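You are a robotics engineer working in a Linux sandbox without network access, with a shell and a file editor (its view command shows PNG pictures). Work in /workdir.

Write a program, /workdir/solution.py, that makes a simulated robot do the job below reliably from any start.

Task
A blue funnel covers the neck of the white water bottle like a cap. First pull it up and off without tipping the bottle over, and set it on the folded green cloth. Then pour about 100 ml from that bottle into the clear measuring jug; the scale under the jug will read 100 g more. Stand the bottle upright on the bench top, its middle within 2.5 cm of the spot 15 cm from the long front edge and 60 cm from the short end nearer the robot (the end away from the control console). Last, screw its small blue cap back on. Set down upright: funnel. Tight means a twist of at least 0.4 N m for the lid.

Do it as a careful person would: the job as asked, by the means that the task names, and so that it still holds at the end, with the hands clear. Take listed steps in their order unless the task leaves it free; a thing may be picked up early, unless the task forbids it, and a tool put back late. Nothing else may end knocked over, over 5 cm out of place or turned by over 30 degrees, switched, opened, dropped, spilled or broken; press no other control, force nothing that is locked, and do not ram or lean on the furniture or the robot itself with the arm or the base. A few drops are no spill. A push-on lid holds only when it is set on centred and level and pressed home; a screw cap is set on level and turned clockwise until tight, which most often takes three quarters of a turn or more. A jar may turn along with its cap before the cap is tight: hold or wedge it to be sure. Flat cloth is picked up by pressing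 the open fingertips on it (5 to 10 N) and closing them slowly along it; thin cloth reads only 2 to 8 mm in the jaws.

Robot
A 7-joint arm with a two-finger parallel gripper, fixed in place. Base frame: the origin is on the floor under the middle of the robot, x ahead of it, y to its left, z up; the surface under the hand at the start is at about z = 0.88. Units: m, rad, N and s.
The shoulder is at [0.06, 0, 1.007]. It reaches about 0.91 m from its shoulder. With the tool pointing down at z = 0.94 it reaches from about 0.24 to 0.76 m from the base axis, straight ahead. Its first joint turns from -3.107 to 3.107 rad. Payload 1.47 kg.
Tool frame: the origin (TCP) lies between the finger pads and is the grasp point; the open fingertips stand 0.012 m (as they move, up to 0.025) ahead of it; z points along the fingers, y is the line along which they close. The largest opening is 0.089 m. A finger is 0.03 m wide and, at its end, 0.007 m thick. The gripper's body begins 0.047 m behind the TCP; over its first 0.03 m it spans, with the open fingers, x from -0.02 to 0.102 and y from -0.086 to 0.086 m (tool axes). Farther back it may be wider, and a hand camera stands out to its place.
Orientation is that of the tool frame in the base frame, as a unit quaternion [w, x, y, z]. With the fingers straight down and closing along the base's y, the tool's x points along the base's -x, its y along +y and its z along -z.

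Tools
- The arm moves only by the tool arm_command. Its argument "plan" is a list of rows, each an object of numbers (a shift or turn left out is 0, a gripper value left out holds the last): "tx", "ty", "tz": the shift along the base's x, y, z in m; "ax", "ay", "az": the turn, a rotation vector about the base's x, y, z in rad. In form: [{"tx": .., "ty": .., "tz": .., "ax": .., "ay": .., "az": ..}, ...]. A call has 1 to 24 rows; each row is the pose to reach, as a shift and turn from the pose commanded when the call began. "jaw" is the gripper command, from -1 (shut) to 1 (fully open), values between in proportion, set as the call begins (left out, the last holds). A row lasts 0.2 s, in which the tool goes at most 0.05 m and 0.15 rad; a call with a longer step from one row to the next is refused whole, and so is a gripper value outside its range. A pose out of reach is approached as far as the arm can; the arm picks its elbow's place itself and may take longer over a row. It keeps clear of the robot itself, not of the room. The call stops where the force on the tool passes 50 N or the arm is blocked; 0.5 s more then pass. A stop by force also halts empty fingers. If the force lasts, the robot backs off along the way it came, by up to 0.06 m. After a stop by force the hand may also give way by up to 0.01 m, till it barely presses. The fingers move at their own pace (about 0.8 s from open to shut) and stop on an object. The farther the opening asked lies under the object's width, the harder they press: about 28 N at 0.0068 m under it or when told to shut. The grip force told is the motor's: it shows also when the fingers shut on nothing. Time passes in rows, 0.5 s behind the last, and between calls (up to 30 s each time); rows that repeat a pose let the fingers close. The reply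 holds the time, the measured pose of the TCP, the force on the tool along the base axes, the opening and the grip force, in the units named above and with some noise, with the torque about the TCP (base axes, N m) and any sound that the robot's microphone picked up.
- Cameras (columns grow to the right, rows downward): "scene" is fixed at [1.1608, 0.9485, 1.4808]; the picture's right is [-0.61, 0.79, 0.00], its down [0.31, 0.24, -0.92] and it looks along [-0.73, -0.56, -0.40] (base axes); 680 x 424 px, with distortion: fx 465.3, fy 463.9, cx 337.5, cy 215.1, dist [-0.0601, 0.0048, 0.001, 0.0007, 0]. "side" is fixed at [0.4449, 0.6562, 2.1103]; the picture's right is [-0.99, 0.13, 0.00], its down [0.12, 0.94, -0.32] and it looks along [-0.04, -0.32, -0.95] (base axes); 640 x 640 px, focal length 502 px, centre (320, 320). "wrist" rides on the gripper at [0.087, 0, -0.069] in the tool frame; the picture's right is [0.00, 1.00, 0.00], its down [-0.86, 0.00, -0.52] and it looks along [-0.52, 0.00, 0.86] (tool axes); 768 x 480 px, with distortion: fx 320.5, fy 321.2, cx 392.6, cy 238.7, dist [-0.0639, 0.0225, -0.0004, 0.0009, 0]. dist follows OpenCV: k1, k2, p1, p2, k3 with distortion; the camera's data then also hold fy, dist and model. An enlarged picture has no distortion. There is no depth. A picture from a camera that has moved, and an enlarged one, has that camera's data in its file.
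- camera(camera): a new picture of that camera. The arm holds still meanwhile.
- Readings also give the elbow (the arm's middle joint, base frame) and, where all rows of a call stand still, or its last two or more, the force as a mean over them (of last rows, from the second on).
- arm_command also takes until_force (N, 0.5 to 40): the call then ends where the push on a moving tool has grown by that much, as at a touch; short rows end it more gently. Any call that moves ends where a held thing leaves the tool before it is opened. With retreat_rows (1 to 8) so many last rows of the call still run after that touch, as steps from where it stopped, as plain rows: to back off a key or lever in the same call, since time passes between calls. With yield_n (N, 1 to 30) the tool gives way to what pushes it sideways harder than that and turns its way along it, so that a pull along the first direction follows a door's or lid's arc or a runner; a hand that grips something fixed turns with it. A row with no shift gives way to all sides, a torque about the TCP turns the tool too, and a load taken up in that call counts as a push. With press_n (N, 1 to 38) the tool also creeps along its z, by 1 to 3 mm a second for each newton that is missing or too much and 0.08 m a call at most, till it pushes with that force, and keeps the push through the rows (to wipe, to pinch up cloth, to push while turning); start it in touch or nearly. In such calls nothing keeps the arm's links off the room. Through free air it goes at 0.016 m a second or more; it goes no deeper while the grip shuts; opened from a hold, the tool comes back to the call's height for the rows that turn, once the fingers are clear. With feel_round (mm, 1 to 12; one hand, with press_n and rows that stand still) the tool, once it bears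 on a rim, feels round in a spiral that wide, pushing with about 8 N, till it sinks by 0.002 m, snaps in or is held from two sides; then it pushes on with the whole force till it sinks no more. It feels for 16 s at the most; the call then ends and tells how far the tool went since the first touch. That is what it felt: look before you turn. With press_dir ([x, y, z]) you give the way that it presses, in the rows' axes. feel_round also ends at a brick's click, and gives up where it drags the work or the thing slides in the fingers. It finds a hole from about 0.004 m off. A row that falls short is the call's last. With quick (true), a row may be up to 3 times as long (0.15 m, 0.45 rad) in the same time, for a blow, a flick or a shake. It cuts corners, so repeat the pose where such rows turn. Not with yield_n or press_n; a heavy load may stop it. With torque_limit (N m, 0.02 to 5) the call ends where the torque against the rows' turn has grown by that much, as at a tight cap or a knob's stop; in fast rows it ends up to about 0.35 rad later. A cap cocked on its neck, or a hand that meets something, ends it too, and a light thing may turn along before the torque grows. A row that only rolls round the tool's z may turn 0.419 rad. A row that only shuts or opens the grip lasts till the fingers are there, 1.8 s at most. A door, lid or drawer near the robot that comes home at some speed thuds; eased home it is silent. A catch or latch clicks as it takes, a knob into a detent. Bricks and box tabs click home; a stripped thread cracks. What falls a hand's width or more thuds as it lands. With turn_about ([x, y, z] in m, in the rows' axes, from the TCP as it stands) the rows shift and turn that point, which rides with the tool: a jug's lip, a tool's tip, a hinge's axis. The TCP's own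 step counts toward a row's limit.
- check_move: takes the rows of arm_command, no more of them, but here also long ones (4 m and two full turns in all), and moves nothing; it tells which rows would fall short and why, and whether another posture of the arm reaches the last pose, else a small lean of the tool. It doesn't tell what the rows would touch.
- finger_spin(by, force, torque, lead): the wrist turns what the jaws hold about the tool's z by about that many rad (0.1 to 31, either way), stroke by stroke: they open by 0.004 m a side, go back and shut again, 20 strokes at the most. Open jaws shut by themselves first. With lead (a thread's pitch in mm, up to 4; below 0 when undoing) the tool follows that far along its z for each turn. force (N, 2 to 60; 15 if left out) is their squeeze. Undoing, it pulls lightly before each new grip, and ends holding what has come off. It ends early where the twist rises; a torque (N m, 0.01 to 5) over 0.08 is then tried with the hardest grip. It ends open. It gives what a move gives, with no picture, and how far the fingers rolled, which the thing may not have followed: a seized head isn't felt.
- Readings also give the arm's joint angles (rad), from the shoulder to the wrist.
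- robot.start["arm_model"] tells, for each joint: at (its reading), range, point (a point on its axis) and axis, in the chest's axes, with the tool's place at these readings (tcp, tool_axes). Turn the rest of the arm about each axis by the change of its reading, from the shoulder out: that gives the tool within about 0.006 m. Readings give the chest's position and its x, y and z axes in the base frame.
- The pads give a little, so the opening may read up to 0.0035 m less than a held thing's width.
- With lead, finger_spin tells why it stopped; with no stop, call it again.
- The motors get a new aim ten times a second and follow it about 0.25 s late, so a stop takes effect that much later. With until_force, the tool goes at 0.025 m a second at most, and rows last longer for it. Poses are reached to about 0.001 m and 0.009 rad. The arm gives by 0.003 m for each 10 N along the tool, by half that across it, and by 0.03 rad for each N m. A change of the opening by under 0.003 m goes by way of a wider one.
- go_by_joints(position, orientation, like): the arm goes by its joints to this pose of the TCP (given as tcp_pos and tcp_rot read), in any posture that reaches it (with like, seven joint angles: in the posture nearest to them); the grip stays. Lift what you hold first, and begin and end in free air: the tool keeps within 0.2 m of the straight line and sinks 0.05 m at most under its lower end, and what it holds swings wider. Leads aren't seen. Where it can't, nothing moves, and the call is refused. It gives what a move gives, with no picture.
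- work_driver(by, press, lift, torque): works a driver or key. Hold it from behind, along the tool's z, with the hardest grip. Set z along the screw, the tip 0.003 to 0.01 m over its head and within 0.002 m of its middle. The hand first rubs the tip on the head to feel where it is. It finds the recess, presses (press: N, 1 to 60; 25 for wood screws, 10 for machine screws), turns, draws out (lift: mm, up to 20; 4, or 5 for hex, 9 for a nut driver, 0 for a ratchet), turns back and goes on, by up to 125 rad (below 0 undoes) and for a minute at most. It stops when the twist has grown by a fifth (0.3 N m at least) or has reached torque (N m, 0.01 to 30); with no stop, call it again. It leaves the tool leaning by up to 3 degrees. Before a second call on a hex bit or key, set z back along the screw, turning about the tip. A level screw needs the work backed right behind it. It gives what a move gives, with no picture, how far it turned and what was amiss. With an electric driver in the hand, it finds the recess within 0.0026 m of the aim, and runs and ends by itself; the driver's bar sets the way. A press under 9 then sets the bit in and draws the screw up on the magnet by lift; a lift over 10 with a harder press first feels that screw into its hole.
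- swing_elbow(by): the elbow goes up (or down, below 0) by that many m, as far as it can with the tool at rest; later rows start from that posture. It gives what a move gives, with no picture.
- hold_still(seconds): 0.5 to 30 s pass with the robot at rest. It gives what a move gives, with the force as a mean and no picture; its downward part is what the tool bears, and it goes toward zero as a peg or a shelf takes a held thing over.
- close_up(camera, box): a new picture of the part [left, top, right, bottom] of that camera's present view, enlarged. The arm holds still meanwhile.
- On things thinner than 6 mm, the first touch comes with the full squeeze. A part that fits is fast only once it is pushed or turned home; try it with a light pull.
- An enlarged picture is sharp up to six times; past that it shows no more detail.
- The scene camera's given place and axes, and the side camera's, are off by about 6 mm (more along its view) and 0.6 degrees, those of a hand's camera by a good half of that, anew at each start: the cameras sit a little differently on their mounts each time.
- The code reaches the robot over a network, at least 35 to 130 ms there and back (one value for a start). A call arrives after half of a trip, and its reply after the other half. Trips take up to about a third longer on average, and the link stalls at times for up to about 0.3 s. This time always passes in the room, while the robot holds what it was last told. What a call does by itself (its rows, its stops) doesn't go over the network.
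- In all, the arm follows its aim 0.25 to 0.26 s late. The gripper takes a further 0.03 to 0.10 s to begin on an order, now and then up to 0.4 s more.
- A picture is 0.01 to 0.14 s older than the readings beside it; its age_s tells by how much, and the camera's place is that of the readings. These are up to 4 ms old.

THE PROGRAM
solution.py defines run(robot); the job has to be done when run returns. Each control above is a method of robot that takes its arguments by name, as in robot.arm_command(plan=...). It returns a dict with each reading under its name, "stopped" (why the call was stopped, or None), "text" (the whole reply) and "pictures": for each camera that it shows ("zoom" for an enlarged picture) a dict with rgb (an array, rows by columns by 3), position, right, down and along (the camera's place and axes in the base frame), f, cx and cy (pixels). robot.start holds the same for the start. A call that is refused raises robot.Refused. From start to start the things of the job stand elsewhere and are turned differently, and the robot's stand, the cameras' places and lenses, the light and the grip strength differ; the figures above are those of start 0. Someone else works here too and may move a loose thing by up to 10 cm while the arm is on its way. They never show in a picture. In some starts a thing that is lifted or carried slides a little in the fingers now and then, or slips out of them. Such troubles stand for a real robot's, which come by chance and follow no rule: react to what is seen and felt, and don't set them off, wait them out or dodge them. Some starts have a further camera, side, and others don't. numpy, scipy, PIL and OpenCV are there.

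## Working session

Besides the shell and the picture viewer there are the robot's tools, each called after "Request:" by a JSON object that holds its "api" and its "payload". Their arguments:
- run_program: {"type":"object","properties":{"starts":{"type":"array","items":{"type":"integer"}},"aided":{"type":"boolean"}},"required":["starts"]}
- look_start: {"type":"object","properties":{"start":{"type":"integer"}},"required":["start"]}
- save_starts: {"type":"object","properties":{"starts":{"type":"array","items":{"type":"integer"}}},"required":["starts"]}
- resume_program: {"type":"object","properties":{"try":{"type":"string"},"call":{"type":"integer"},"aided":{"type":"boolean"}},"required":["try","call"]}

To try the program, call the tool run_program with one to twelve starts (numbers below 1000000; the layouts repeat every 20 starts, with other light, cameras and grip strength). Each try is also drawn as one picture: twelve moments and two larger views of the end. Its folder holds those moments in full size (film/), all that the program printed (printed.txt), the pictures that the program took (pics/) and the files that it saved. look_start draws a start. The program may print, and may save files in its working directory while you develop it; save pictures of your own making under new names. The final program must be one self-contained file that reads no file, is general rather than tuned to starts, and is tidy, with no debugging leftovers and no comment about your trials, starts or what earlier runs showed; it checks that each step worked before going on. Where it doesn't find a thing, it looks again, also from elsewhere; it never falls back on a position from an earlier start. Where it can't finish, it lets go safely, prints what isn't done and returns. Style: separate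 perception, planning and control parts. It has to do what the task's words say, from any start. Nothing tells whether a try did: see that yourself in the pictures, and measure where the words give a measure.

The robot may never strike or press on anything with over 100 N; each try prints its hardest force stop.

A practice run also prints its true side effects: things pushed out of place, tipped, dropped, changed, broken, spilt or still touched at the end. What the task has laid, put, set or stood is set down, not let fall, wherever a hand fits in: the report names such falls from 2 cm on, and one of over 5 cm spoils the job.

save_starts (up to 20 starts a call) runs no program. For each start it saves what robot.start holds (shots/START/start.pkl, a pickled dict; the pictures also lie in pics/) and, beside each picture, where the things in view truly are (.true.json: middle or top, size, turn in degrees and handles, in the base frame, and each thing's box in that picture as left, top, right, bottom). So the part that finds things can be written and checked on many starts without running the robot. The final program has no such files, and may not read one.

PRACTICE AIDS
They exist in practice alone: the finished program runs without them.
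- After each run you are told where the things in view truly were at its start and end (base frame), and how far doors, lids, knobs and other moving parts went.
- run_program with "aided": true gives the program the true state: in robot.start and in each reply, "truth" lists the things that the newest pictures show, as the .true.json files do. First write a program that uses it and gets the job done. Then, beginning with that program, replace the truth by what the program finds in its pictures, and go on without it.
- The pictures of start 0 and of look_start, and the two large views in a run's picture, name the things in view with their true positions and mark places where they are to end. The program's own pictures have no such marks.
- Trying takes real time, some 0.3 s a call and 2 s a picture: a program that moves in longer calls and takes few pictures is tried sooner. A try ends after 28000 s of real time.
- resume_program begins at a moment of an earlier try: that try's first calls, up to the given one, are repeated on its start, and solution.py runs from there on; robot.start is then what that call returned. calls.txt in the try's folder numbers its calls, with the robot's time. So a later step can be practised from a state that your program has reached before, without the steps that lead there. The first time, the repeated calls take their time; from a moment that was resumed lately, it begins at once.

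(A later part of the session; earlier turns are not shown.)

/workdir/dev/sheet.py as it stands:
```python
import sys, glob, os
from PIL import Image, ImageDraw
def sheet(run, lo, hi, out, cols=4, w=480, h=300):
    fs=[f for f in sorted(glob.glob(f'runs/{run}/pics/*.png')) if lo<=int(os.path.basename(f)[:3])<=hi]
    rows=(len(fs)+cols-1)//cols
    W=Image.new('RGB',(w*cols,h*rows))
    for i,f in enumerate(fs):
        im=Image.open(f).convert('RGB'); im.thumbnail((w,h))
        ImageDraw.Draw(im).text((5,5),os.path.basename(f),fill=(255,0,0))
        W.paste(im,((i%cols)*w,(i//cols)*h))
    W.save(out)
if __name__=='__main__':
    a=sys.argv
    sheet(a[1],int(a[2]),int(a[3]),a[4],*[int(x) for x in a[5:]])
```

View /tmp/ends_047.png

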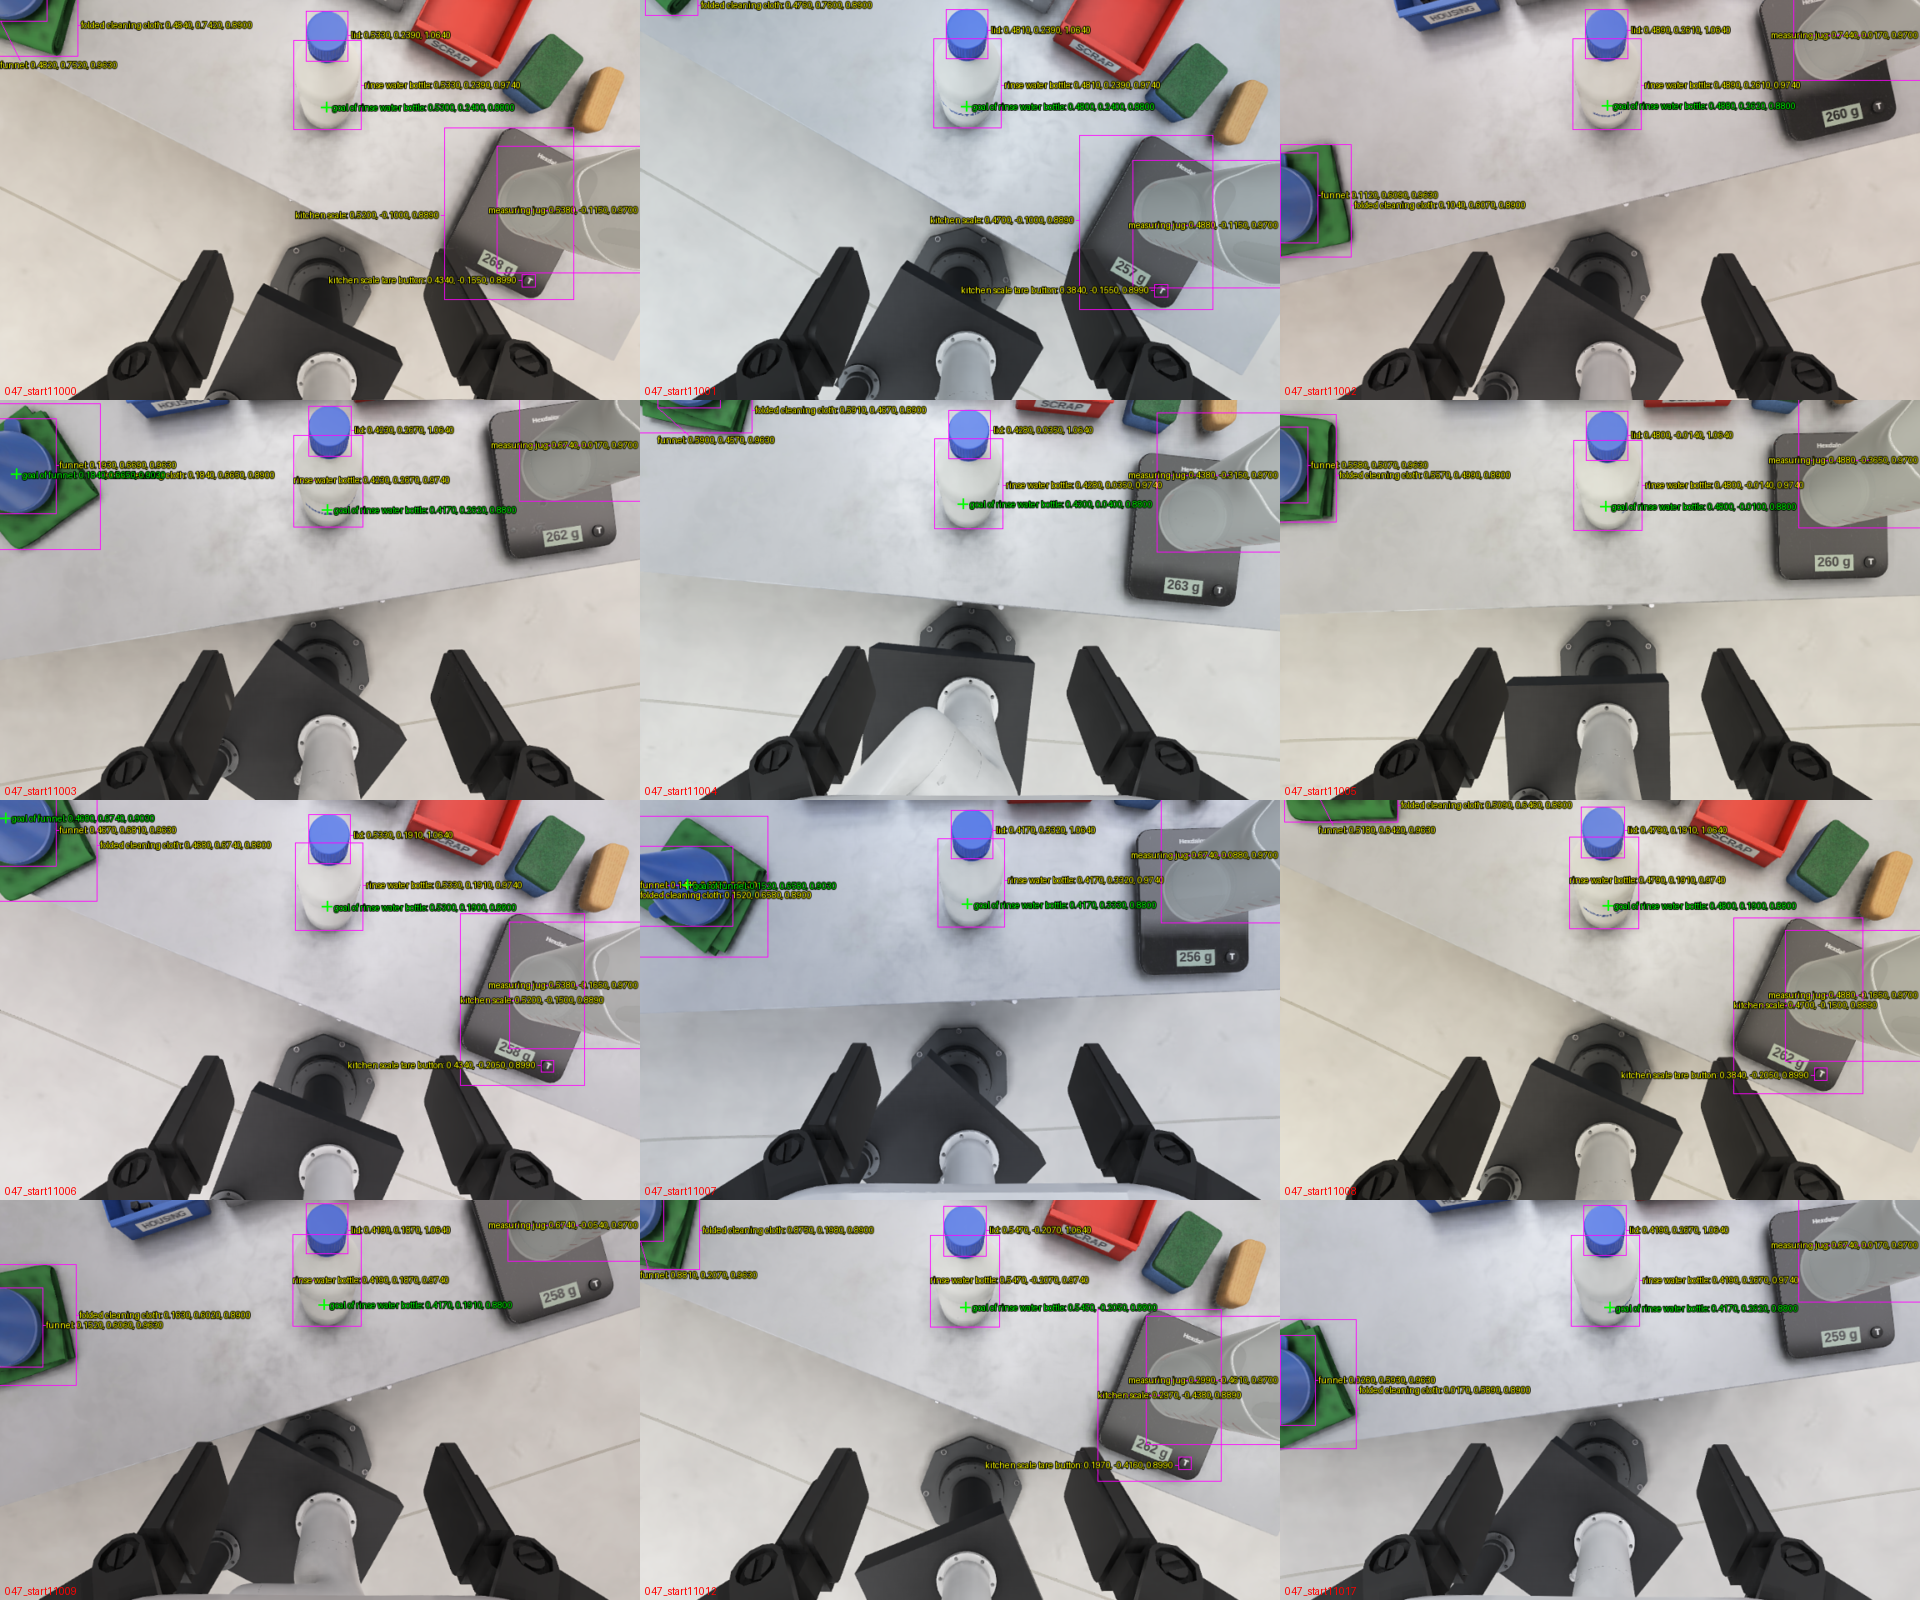

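View /workdir/runs/047_start11003/film.png

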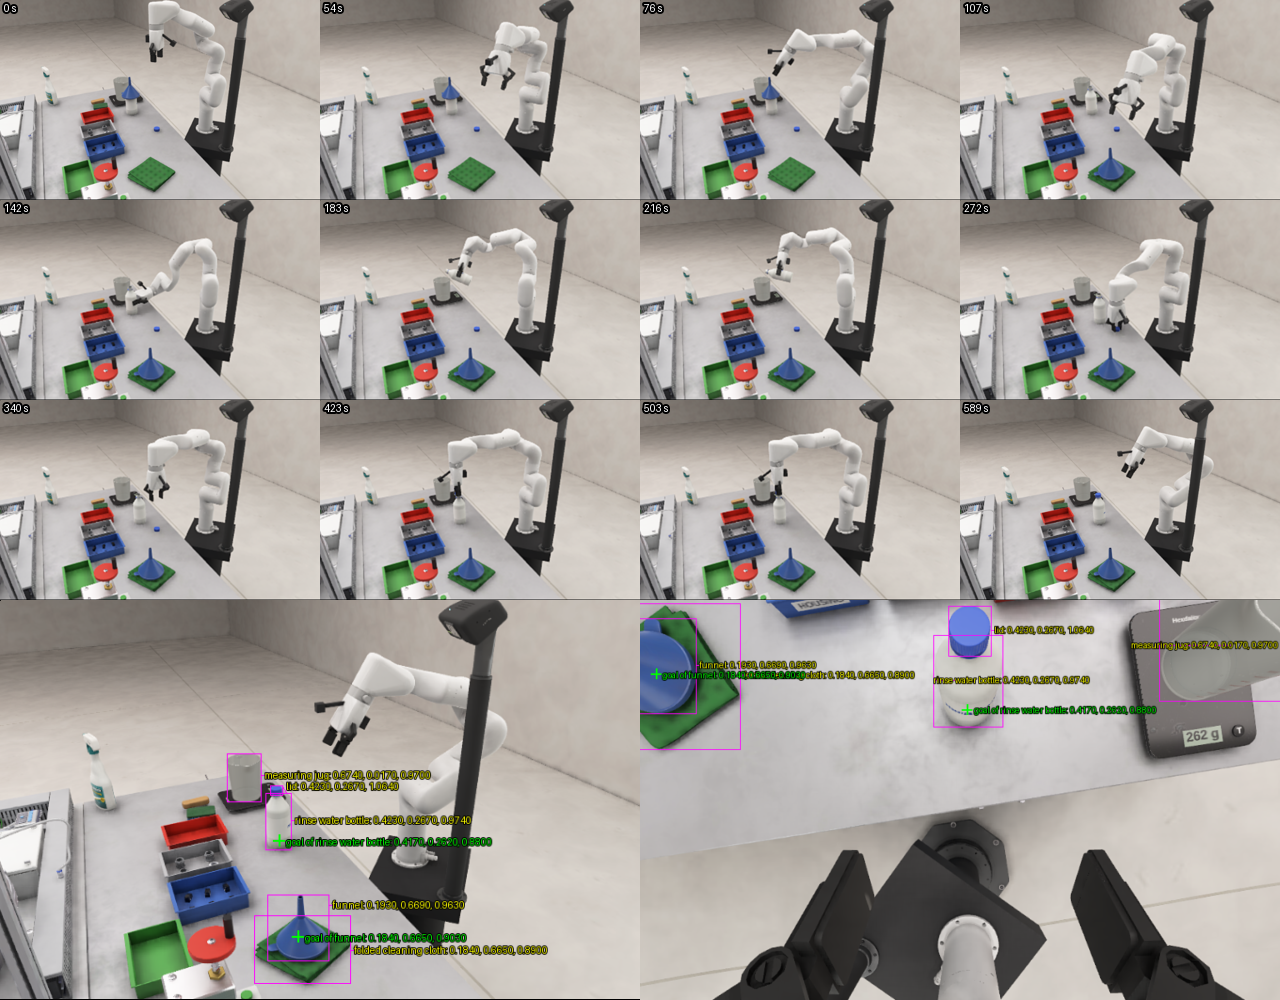

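Request:
{"api": "run_program", "payload": {"starts": [11010,11011,11013,11014,11015,11016,11018,11019]}}

```text
start 11010: the program ran to its end; ended at 321 s after 236 calls; force stops 0; side effects: none; picture: runs/048_start11010/film.png
truly, at the start (base frame, m): funnel middle [0.454, 0.033, 1.069], turned -84.0 degrees; folded cleaning cloth middle [0.414, 0.629, 0.89], turned 166.0 degrees; rinse water bottle middle [0.453, 0.043, 0.974], turned -84.0 degrees; measuring jug middle [0.488, -0.165, 0.97], turned -90.0 degrees; bench top top [0.55, 0.55, 0.88], turned -90.0 degrees; kitchen scale tare button middle [0.384, -0.205, 0.899], slid to -0.0 (shut 0.0, open 0.002); kitchen scale middle [0.47, -0.15, 0.889], turned -90.0 degrees
truly, at the end (base frame, m): funnel middle [0.422, 0.621, 0.963], turned -30.0 degrees; folded cleaning cloth middle [0.414, 0.629, 0.89], turned 166.0 degrees; rinse water bottle middle [0.479, 0.192, 0.974], turned -105.0 degrees; measuring jug middle [0.488, -0.165, 0.97], turned -90.0 degrees; bench top top [0.55, 0.55, 0.88], turned -90.0 degrees; lid middle [0.479, 0.192, 1.064], turned -124.0 degrees; kitchen scale middle [0.47, -0.15, 0.889], turned -90.0 degrees; kitchen scale tare button middle [0.384, -0.205, 0.899], slid to -0.0 (shut 0.0, open 0.002)
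truly, parts that move: kitchen scale tare button slides from 0 (shut) to 2 (open) mm: -0 at the start, -0 to -0 on the way, -0 at the end; seal test button slides from 0 (shut) to 4 (open) mm: -0 at the start, -0 to -0 on the way, -0 at the end
The jug has gained 97 g.
Done.

start 11011: the program ran to its end; ended at 594 s after 410 calls; force stops 0; side effects: none; picture: runs/048_start11011/film.png
truly, at the start (base frame, m): funnel middle [0.425, 0.226, 1.069], turned 34.0 degrees; folded cleaning cloth middle [0.027, 0.697, 0.89], turned 59.0 degrees; rinse water bottle middle [0.417, 0.221, 0.974], turned 34.0 degrees; measuring jug middle [0.603, 0.087, 0.97], turned -45.0 degrees; bench top top [0.141, 0.636, 0.88], turned -45.0 degrees; lid middle [0.219, 0.389, 0.888], turned -45.0 degrees
truly, at the end (base frame, m): funnel middle [0.025, 0.703, 0.963], turned 98.0 degrees; folded cleaning cloth middle [0.027, 0.697, 0.89], turned 59.0 degrees; rinse water bottle middle [0.348, 0.336, 0.974], turned -12.0 degrees; measuring jug middle [0.603, 0.087, 0.97], turned -45.0 degrees; bench top top [0.141, 0.636, 0.88], turned -45.0 degrees; lid middle [0.348, 0.336, 1.064], turned -103.0 degrees
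truly, parts that move: kitchen scale tare button slides from 0 (shut) to 2 (open) mm: -0 at the start, -0 to -0 on the way, -0 at the end; seal test button slides from 0 (shut) to 4 (open) mm: -0 at the start, -0 to -0 on the way, -0 at the end; pressure plate slides from 0 (shut) to 52 (open) mm: 0 at the start, 0 to 0 on the way, 0 at the end; sealing screw turns from 0 (shut) to 1980 (open) degrees: 0 at the start, 0 to 0 on the way, 0 at the end
Trouble as I tried to pour the water: a move did not arrive (out of reach)
The jug has gained 97 g.
Trouble as I tried to set the cap on: the cap has slid in the fingers
Trouble as I tried to set the cap on: the cap has slid in the fingers
Trouble as I tried to set the cap on: the cap has slid in the fingers
Done.

start 11013: the program ran to its end; ended at 511 s after 350 calls; force stops 0; side effects: none; picture: runs/048_start11013/film.png
truly, at the start (base frame, m): funnel middle [0.443, 0.259, 1.069], turned 55.0 degrees; folded cleaning cloth middle [0.077, 0.692, 0.89], turned 126.0 degrees; rinse water bottle middle [0.437, 0.25, 0.974], turned 55.0 degrees; measuring jug middle [0.603, 0.087, 0.97], turned -45.0 degrees; bench top top [0.141, 0.636, 0.88], turned -45.0 degrees; lid middle [0.219, 0.389, 0.888], turned -45.0 degrees
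truly, at the end (base frame, m): funnel middle [0.075, 0.7, 0.963], turned 104.0 degrees; folded cleaning cloth middle [0.077, 0.692, 0.89], turned 126.0 degrees; rinse water bottle middle [0.347, 0.335, 0.974], turned 27.0 degrees; measuring jug middle [0.603, 0.087, 0.97], turned -45.0 degrees; bench top top [0.141, 0.636, 0.88], turned -45.0 degrees; lid middle [0.347, 0.335, 1.064], turned -95.0 degrees
truly, parts that move: kitchen scale tare button slides from 0 (shut) to 2 (open) mm: -0 at the start, -0 to -0 on the way, -0 at the end; seal test button slides from 0 (shut) to 4 (open) mm: -0 at the start, -0 to -0 on the way, -0 at the end; pressure plate slides from 0 (shut) to 52 (open) mm: 0 at the start, 0 to 0 on the way, 0 at the end; sealing screw turns from 0 (shut) to 1980 (open) degrees: 0 at the start, 0 to 0 on the way, 0 at the end; sealing pad slides from 0 (shut) to 4 (open) mm: -0 at the start, -0 to -0 on the way, -0 at the end
The jug has gained 95 g.
Trouble as I tried to set the cap on: the cap has slid in the fingers
Trouble as I tried to set the cap on: the cap has slid in the fingers
Trouble as I tried to set the cap on: the cap has slid in the fingers
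Done.

start 11014: the program ran to its end; ended at 457 s after 354 calls; force stops 0; side effects: none; picture: runs/048_start11014/film.png
truly, at the start (base frame, m): funnel middle [0.469, 0.092, 1.069], turned -22.0 degrees; folded cleaning cloth middle [0.508, 0.659, 0.89], turned -177.0 degrees; rinse water bottle middle [0.46, 0.096, 0.974], turned -22.0 degrees; measuring jug middle [0.488, -0.065, 0.97], turned -90.0 degrees; bench top top [0.55, 0.65, 0.88], turned -90.0 degrees
truly, at the end (base frame, m): funnel middle [0.518, 0.663, 0.963], turned 17.0 degrees; folded cleaning cloth middle [0.508, 0.659, 0.89], turned -177.0 degrees; rinse water bottle middle [0.483, 0.296, 0.974], turned -30.0 degrees; measuring jug middle [0.488, -0.065, 0.97], turned -90.0 degrees; bench top top [0.55, 0.65, 0.88], turned -90.0 degrees; lid middle [0.483, 0.296, 1.064], turned -116.0 degrees; kitchen scale middle [0.47, -0.05, 0.889], turned -90.0 degrees; kitchen scale tare button middle [0.384, -0.105, 0.899], slid to -0.0 (shut 0.0, open 0.002)
truly, parts that move: kitchen scale tare button slides from 0 (shut) to 2 (open) mm: -0 at the start, -0 to -0 on the way, -0 at the end; seal test button slides from 0 (shut) to 4 (open) mm: -0 at the start, -0 to -0 on the way, -0 at the end
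The jug has gained 97 g.
Trouble as I tried to set the cap on: the cap has slid in the fingers
Done.

start 11015: the program ran to its end; ended at 337 s after 248 calls; force stops 0; side effects: none; picture: runs/048_start11015/film.png
truly, at the start (base frame, m): funnel middle [0.478, 0.172, 1.069], turned 42.0 degrees; folded cleaning cloth middle [0.516, 0.677, 0.89], turned -59.0 degrees; rinse water bottle middle [0.47, 0.165, 0.974], turned 42.0 degrees; measuring jug middle [0.488, -0.165, 0.97], turned -90.0 degrees; bench top top [0.55, 0.55, 0.88], turned -90.0 degrees; lid middle [0.43, 0.32, 0.888], turned -90.0 degrees
truly, at the end (base frame, m): funnel middle [0.515, 0.686, 0.963], turned 75.0 degrees; folded cleaning cloth middle [0.516, 0.677, 0.89], turned -59.0 degrees; rinse water bottle middle [0.483, 0.195, 0.974], turned 14.0 degrees; measuring jug middle [0.488, -0.165, 0.97], turned -90.0 degrees; bench top top [0.55, 0.55, 0.88], turned -90.0 degrees; lid middle [0.483, 0.195, 1.064], turned -122.0 degrees; kitchen scale middle [0.47, -0.15, 0.889], turned -90.0 degrees; kitchen scale tare button middle [0.384, -0.205, 0.899], slid to -0.0 (shut 0.0, open 0.002)
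truly, parts that move: kitchen scale tare button slides from 0 (shut) to 2 (open) mm: -0 at the start, -0 to -0 on the way, -0 at the end; seal test button slides from 0 (shut) to 4 (open) mm: -0 at the start, -0 to -0 on the way, -0 at the end; pressure plate slides from 0 (shut) to 52 (open) mm: 0 at the start, 0 to 0 on the way, 0 at the end; sealing pad slides from 0 (shut) to 4 (open) mm: -0 at the start, -0 to -0 on the way, -0 at the end; sealing screw turns from 0 (shut) to 1980 (open) degrees: 0 at the start, 0 to 0 on the way, 0 at the end; right press button slides from 0 (shut) to 4 (open) mm: -0 at the start, -0 to -0 on the way, -0 at the end
The jug has gained 96 g.
Done.

start 11016: the program ran to its end; ended at 342 s after 245 calls; force stops 0; side effects: none; picture: runs/048_start11016/film.png
truly, at the start (base frame, m): funnel middle [0.479, 0.174, 1.069], turned 164.0 degrees; folded cleaning cloth middle [0.507, 0.683, 0.89], turned -91.0 degrees; rinse water bottle middle [0.489, 0.171, 0.974], turned 164.0 degrees; measuring jug middle [0.488, -0.115, 0.97], turned -90.0 degrees; bench top top [0.55, 0.6, 0.88], turned -90.0 degrees
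truly, at the end (base frame, m): funnel middle [0.494, 0.679, 0.963], turned -161.0 degrees; folded cleaning cloth middle [0.507, 0.683, 0.89], turned -91.0 degrees; rinse water bottle middle [0.481, 0.243, 0.974], turned 131.0 degrees; measuring jug middle [0.488, -0.115, 0.97], turned -90.0 degrees; bench top top [0.55, 0.6, 0.88], turned -90.0 degrees; lid middle [0.481, 0.243, 1.064], turned -132.0 degrees; kitchen scale middle [0.47, -0.1, 0.889], turned -90.0 degrees; kitchen scale tare button middle [0.384, -0.155, 0.899], slid to -0.0 (shut 0.0, open 0.002)
truly, parts that move: kitchen scale tare button slides from 0 (shut) to 2 (open) mm: -0 at the start, -0 to -0 on the way, -0 at the end; seal test button slides from 0 (shut) to 4 (open) mm: -0 at the start, -0 to -0 on the way, -0 at the end
The jug has gained 101 g.
Done.

start 11018: the program ran to its end; ended at 311 s after 240 calls; force stops 0; side effects: none; picture: runs/048_start11018/film.png
truly, at the start (base frame, m): funnel middle [0.528, 0.187, 1.069], turned -21.0 degrees; folded cleaning cloth middle [0.595, 0.617, 0.89], turned -168.0 degrees; rinse water bottle middle [0.519, 0.191, 0.974], turned -21.0 degrees; measuring jug middle [0.538, -0.165, 0.97], turned -90.0 degrees; bench top top [0.6, 0.55, 0.88], turned -90.0 degrees; lid middle [0.48, 0.32, 0.888], turned -90.0 degrees
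truly, at the end (base frame, m): funnel middle [0.606, 0.616, 0.963], turned 5.0 degrees; folded cleaning cloth middle [0.595, 0.617, 0.89], turned -168.0 degrees; rinse water bottle middle [0.531, 0.191, 0.974], turned -48.0 degrees; measuring jug middle [0.538, -0.165, 0.97], turned -90.0 degrees; bench top top [0.6, 0.55, 0.88], turned -90.0 degrees; lid middle [0.531, 0.191, 1.064], turned -116.0 degrees; kitchen scale middle [0.52, -0.15, 0.889], turned -90.0 degrees; kitchen scale tare button middle [0.434, -0.205, 0.899], slid to -0.0 (shut 0.0, open 0.002)
truly, parts that move: seal test button slides from 0 (shut) to 4 (open) mm: -0 at the start, -0 to -0 on the way, -0 at the end; pressure plate slides from 0 (shut) to 52 (open) mm: 0 at the start, 0 to 0 on the way, 0 at the end; sealing screw turns from 0 (shut) to 1980 (open) degrees: 0 at the start, 0 to 0 on the way, 0 at the end; sealing pad slides from 0 (shut) to 4 (open) mm: -0 at the start, -0 to -0 on the way, -0 at the end; kitchen scale tare button slides from 0 (shut) to 2 (open) mm: -0 at the start, -0 to -0 on the way, -0 at the end
The jug has gained 97 g.
Done.

start 11019: the program ran to its end; ended at 307 s after 241 calls; force stops 0; side effects: none; picture: runs/048_start11019/film.png
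truly, at the start (base frame, m): funnel middle [0.568, 0.136, 1.069], turned -99.0 degrees; folded cleaning cloth middle [0.532, 0.636, 0.89], turned 50.0 degrees; rinse water bottle middle [0.57, 0.146, 0.974], turned -99.0 degrees; measuring jug middle [0.588, -0.165, 0.97], turned -90.0 degrees; bench top top [0.65, 0.55, 0.88], turned -90.0 degrees
truly, at the end (base frame, m): funnel middle [0.537, 0.624, 0.963], turned -62.0 degrees; folded cleaning cloth middle [0.532, 0.636, 0.89], turned 50.0 degrees; rinse water bottle middle [0.583, 0.189, 0.974], turned -128.0 degrees; measuring jug middle [0.588, -0.165, 0.97], turned -90.0 degrees; bench top top [0.65, 0.55, 0.88], turned -90.0 degrees; lid middle [0.583, 0.189, 1.064], turned -122.0 degrees; kitchen scale middle [0.57, -0.15, 0.889], turned -90.0 degrees; kitchen scale tare button middle [0.484, -0.205, 0.899], slid to -0.0 (shut 0.0, open 0.002)
truly, parts that move: kitchen scale tare button slides from 0 (shut) to 2 (open) mm: -0 at the start, -0 to -0 on the way, -0 at the end; seal test button slides from 0 (shut) to 4 (open) mm: -0 at the start, -0 to -0 on the way, -0 at the end
The jug has gained 102 g.
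Done.
```

```bash
cd /workdir; for r in 11011 11013 11014; do echo $r; ls runs/048_start$r/pics/*.png | xargs -n1 basename | sed 's/.png//' | tr '\n' ' '; echo; done; sed -n '/^def find_held_cap/,/^def /p' solution.py; sed -n '/^class Picture/,/^def /p' solution.py | head -120; cat runs/048_start11011/pics/$(ls runs/048_start11011/pics | grep zoom.json | tail -1)
```

```text
11011
000_scene 000_side 000_wrist 003_wrist 007_wrist 010_wrist 014_wrist 018_wrist 021_wrist 025_wrist 028_wrist 033_wrist 035_wrist 038_wrist 048_wrist 055_wrist 061_wrist 062_zoom 066_wrist 071_wrist 073_wrist 077_wrist 082_wrist 084_wrist 099_wrist 100_zoom 103_wrist 108_wrist 110_wrist 114_wrist 119_wrist 121_wrist 123_wrist 125_wrist 127_wrist 130_wrist 132_wrist 136_wrist 141_wrist 142_zoom 145_zoom 148_zoom 151_zoom 154_zoom 158_zoom 161_zoom 164_zoom 167_zoom 170_zoom 173_zoom 177_zoom 180_zoom 183_zoom 186_zoom 189_zoom 192_zoom 197_zoom 204_wrist 211_wrist 214_wrist 218_wrist 224_zoom 227_zoom 229_wrist 239_zoom 243_zoom 257_wrist 262_wrist 267_zoom 270_zoom 272_wrist 282_zoom 285_zoom 300_wrist 304_wrist 309_zoom 313_zoom 315_wrist 323_zoom 327_zoom 341_wrist 345_wrist 350_zoom 354_zoom 356_wrist 362_zoom 365_zoom 371_zoom 381_zoom 384_zoom 405_zoom 408_zoom 429_zoom 433_zoom 455_wrist 
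11013
000_scene 000_side 000_wrist 003_wrist 007_wrist 010_wrist 014_wrist 018_wrist 021_wrist 025_wrist 028_wrist 033_wrist 035_wrist 038_wrist 048_wrist 055_wrist 061_wrist 062_zoom 066_wrist 071_wrist 073_wrist 077_wrist 082_wrist 084_wrist 087_wrist 089_wrist 091_wrist 093_wrist 095_wrist 100_wrist 105_wrist 106_zoom 109_zoom 112_zoom 115_zoom 119_zoom 122_zoom 125_zoom 128_zoom 132_zoom 135_zoom 138_zoom 141_zoom 145_zoom 148_zoom 151_zoom 154_zoom 158_zoom 162_zoom 168_wrist 175_wrist 178_wrist 183_wrist 188_zoom 192_zoom 194_wrist 204_zoom 208_zoom 223_wrist 227_wrist 232_zoom 236_zoom 238_wrist 244_zoom 248_zoom 263_wrist 267_wrist 272_zoom 276_zoom 278_wrist 284_zoom 288_zoom 302_wrist 306_wrist 312_zoom 315_zoom 317_wrist 327_zoom 330_zoom 334_zoom 345_zoom 348_zoom 367_zoom 370_zoom 392_wrist 
11014
000_scene 000_side 000_wrist 003_wrist 007_wrist 010_wrist 014_wrist 018_wrist 021_wrist 025_wrist 028_wrist 033_wrist 035_wrist 037_wrist 048_wrist 055_wrist 061_wrist 062_zoom 066_wrist 071_wrist 073_wrist 077_wrist 082_wrist 084_wrist 087_wrist 089_wrist 091_wrist 093_wrist 095_wrist 100_wrist 105_wrist 106_zoom 109_zoom 112_zoom 115_zoom 119_zoom 122_zoom 125_zoom 128_zoom 132_zoom 135_zoom 138_zoom 141_zoom 145_zoom 148_zoom 151_zoom 154_zoom 158_zoom 162_zoom 168_wrist 175_wrist 178_wrist 183_wrist 188_zoom 192_zoom 194_wrist 201_zoom 204_zoom 222_wrist 226_wrist 231_zoom 235_zoom 237_wrist 247_zoom 250_zoom 269_zoom 287_zoom 305_zoom 323_zoom 335_zoom 345_zoom 349_zoom 370_zoom 373_zoom 394_wrist 
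def find_held_cap(picture, hang):
    """The foot of the cap that hangs this far under the downward tool; or None.

    Only deep blue counts, since the cap tints what lies close under it.
    """
    deep = copy.copy(picture)
    deep.blue = (picture.blueness > 0.63 * np.median(picture.blueness[picture.blue > 0])).astype(np.uint8)
    foot, agreement = fit_round(deep, picture.tcp - hang * UP, CAP_PROFILE, blurred=False)
    facing = np.array([[heading(angle) for angle in around(bearing(picture.place - foot), *range(-40, 41, 5))]])
    wall = picture.sample(deep.blue, foot + 0.003 * UP + CAP_RADIUS * facing)
    return foot if agreement > 0.6 and wall.mean() > 0.8 else None


def find_capped_bottle(pictures):
class Picture:
    """A picture of the wrist camera with its geometry.

    mount is the shared correction of the camera's given place: a shift and a turn in the tool's axes, and a shift in
    the base's. balance is the colour balance, which an enlarged picture takes over from a whole one.
    """

    def __init__(self, data, readings, mount, balance=None):
        self.tcp, self.tool = pose_of(readings)
        self.opening = readings["gripper_width"]
        self.mount = mount
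        self.given_place = np.array(data["position"], float)
        u, _, v = np.linalg.svd(np.array([data["right"], data["down"], data["along"]], float))
        self.given_axes = (u @ v).T
        self.focal = np.array([data["f"], data.get("fy", data["f"])], float)
        self.middle = np.array([data["cx"], data["cy"]], float)
        self.distortion = np.array(data.get("dist", np.zeros(5)), float)
        self.size = np.array(data["rgb"].shape[1::-1])
        self.free = self._beside_hand()
        rgb = data["rgb"].astype(np.float32)
        self.balance = self._grey_balance(rgb) if balance is None else balance
        self.rgb = rgb * self.balance
        self.grey = self.rgb.mean(2)

    @property
    def place(self):
        return self.given_place + self.tool @ self.mount[:3] + self.mount[6:]

    @property
    def axes(self):
        return turn(self.tool @ self.mount[3:6]) @ self.given_axes

    def project(self, points):
        """Pixels of points; far outside the picture for those that are not in front of the lens."""
        local = (np.asarray(points, float) - self.place) @ self.axes
        depth = np.maximum(local[..., 2], 1e-6)
        x, y = np.clip(local[..., 0] / depth, -3, 3), np.clip(local[..., 1] / depth, -3, 3)
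        k1, k2, p1, p2, k3 = self.distortion
        r2 = x * x + y * y
        radial = 1 + r2 * (k1 + r2 * (k2 + r2 * k3))
        bent = np.stack([x * radial + 2 * p1 * x * y + p2 * (r2 + 2 * x * x),
                         y * radial + 2 * p2 * x * y + p1 * (r2 + 2 * y * y)], -1)
        return bent * self.focal + self.middle

    def rays(self, pixels):
        matrix = np.array([[self.focal[0], 0, self.middle[0]], [0, self.focal[1], self.middle[1]], [0, 0, 1]])
        flat = cv2.undistortPoints(np.array(pixels, float).reshape(-1, 1, 2), matrix, self.distortion)[:, 0]
        rays = np.c_[flat, np.ones(len(flat))] @ self.axes.T
        return rays / norm(rays, axis=1)[:, None]

    def on_level(self, pixels, z):
        rays = self.rays(pixels)
        return self.place + rays * ((z - self.place[2]) / np.minimum(rays[:, 2], -1e-3))[:, None]

    def sample(self, image, points):
        """The values of an image of this picture at a grid of points (rows by columns by 3)."""
        pixels = self.project(points).astype(np.float32)
        return cv2.remap(image.astype(np.float32), pixels[..., 0], pixels[..., 1], cv2.INTER_LINEAR)

    def sees(self, points):
        return self.sample(self.free, points) > 0.99

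    @cached_property
    def blueness(self):
        r, g, b = cv2.split(cv2.GaussianBlur(self.rgb, (0, 0), 0.7))
        return np.minimum(b - r, (b - g) / 0.6) / (b + 25)

    @cached_property
    def blue(self):
        return (self.blueness > 0.2).astype(np.uint8)

    @cached_property
    def green(self):
        r, g, b = cv2.split(cv2.GaussianBlur(self.rgb, (0, 0), 0.7))
        return (g - np.maximum(r, b) > 0.15 * (g + 25)).astype(np.uint8)

    def hiding(self, profile, foot, up):
        """This picture with a round thing, such as a held one, masked out."""
        across = np.cross(up, self.tool[:, 1])
        circle = np.array([np.cos(a) * across + np.sin(a) * self.tool[:, 1] for a in rad(np.arange(0, 360, 15))])
        heights, radii = np.array(profile).T
        levels = np.union1d(heights, np.linspace(heights[0], heights[-1], 12))
        rims = [self.project(foot + h * up + (np.interp(h, heights, radii) + 0.002) * circle) for h in levels]
        other = copy.copy(self)
        other.free = self.free.copy()
        for lower, upper in zip(rims, rims[1:]):
            cv2.fillConvexPoly(other.free, cv2.convexHull(np.round(np.vstack([lower, upper])).astype(np.int32)), 0)
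        return other

    def as_from(self, pose):
        """This picture's geometry with the tool at another pose."""
        other = copy.copy(self)
        other.tcp, other.tool = pose
        other.given_place = other.tcp + other.tool @ self.tool.T @ (self.given_place - self.tcp)
        other.given_axes = other.tool @ self.tool.T @ self.given_axes
        return other

    def _beside_hand(self):
        """Mask of the pixels that the gripper does not cover."""
        half = self.opening / 2
        tip = 0.027 - 0.28 * half
        boxes = [((-0.03, 0.034), (-0.06, 0.06), (-0.056, -0.047))]
        for side in (-1, 1):
            for out, front, back in ((0.009, 0.0, 0.025), (0.014, 0.02, 0.07), (0.024, 0.058, 0.075)):
                boxes.append(((-0.017, 0.017), (side * (half - 0.002), side * (half + out)), (tip - back, tip - front)))
        free = np.ones(self.size[::-1], np.uint8)
        for box in boxes:
            corners = np.stack(np.meshgrid(*box), -1).reshape(-1, 3)
            pixels = self.project(self.tcp + corners @ self.tool.T)
            cv2.fillConvexPoly(free, cv2.convexHull(np.round(pixels).astype(np.int32)), 0)
        return cv2.erode(free, np.ones((9, 9), np.uint8), borderValue=0)

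    def _grey_balance(self, rgb):
        """Gains that make the pale, colourless surfaces come out at the same neutral grey in any light."""
        pixels = rgb[self.free > 0][::7]
        brightness = pixels.mean(1)
        pale = (np.ptp(pixels, axis=1) < 0.25 * brightness) & (brightness >= np.median(brightness))
        return (190 / np.median(pixels[pale] if pale.sum() > 50 else pixels, axis=0)).astype(np.float32)


{"position": [0.2655, 0.3068, 1.1932], "right": [-0.3337, 0.9427, 0.002], "down": [0.8078, 0.2848, 0.5161], "along": [0.4859, 0.1738, -0.8566], "f": 1020.5, "cx": 376.5, "cy": 177.3, "age_s": 0.107}
```

```bash
cd /workdir; python3 - <<'E'
from PIL import Image, ImageDraw
P=[(11011,239,243),(11011,282,285),(11011,323,327),(11011,362,365),(11013,204,208),(11013,244,248),(11013,284,288),(11013,327,330),(11014,201,204),(11014,247,250)]
W=Image.new('RGB',(1920,300*5))
for i,(s,a,b) in enumerate(P):
    for j,n in enumerate((a,b)):
        im=Image.open(f'runs/048_start{s}/pics/{n}_zoom.png').convert('RGB').resize((480,300))
        ImageDraw.Draw(im).text((5,5),f'{s} {n}',fill=(255,0,0))
        W.paste(im,((i%2)*960+j*480,(i//2)*300))
W.save('/tmp/caps.png')
E
cp -r runs/048_start11011 runs/048_start11013 runs/048_start11014 /tmp/ ; python3 dev/sheet.py 048_start11011 71 103 /tmp/s1.png 4 480 300; sed -n 68,90p runs/048_start11011/calls.txt | tr '\n' ';'
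```

```text
68 102.7 s camera;69 103.9 s arm_command;70 104.0 s camera;71 105.8 s arm_command;72 106.8 s hold_still;73 108.0 s arm_command;74 108.9 s arm_command;75 110.5 s arm_command;76 111.8 s arm_command;77 111.9 s check_move;78 113.6 s arm_command;79 114.8 s arm_command;80 118.5 s go_by_joints;81 119.6 s hold_still;82 119.6 s camera;83 119.7 s close_up;84 121.2 s go_by_joints;85 122.3 s hold_still;86 122.3 s camera;87 127.3 s go_by_joints;88 128.3 s hold_still;89 128.4 s check_move;90 128.4 s camera;
```

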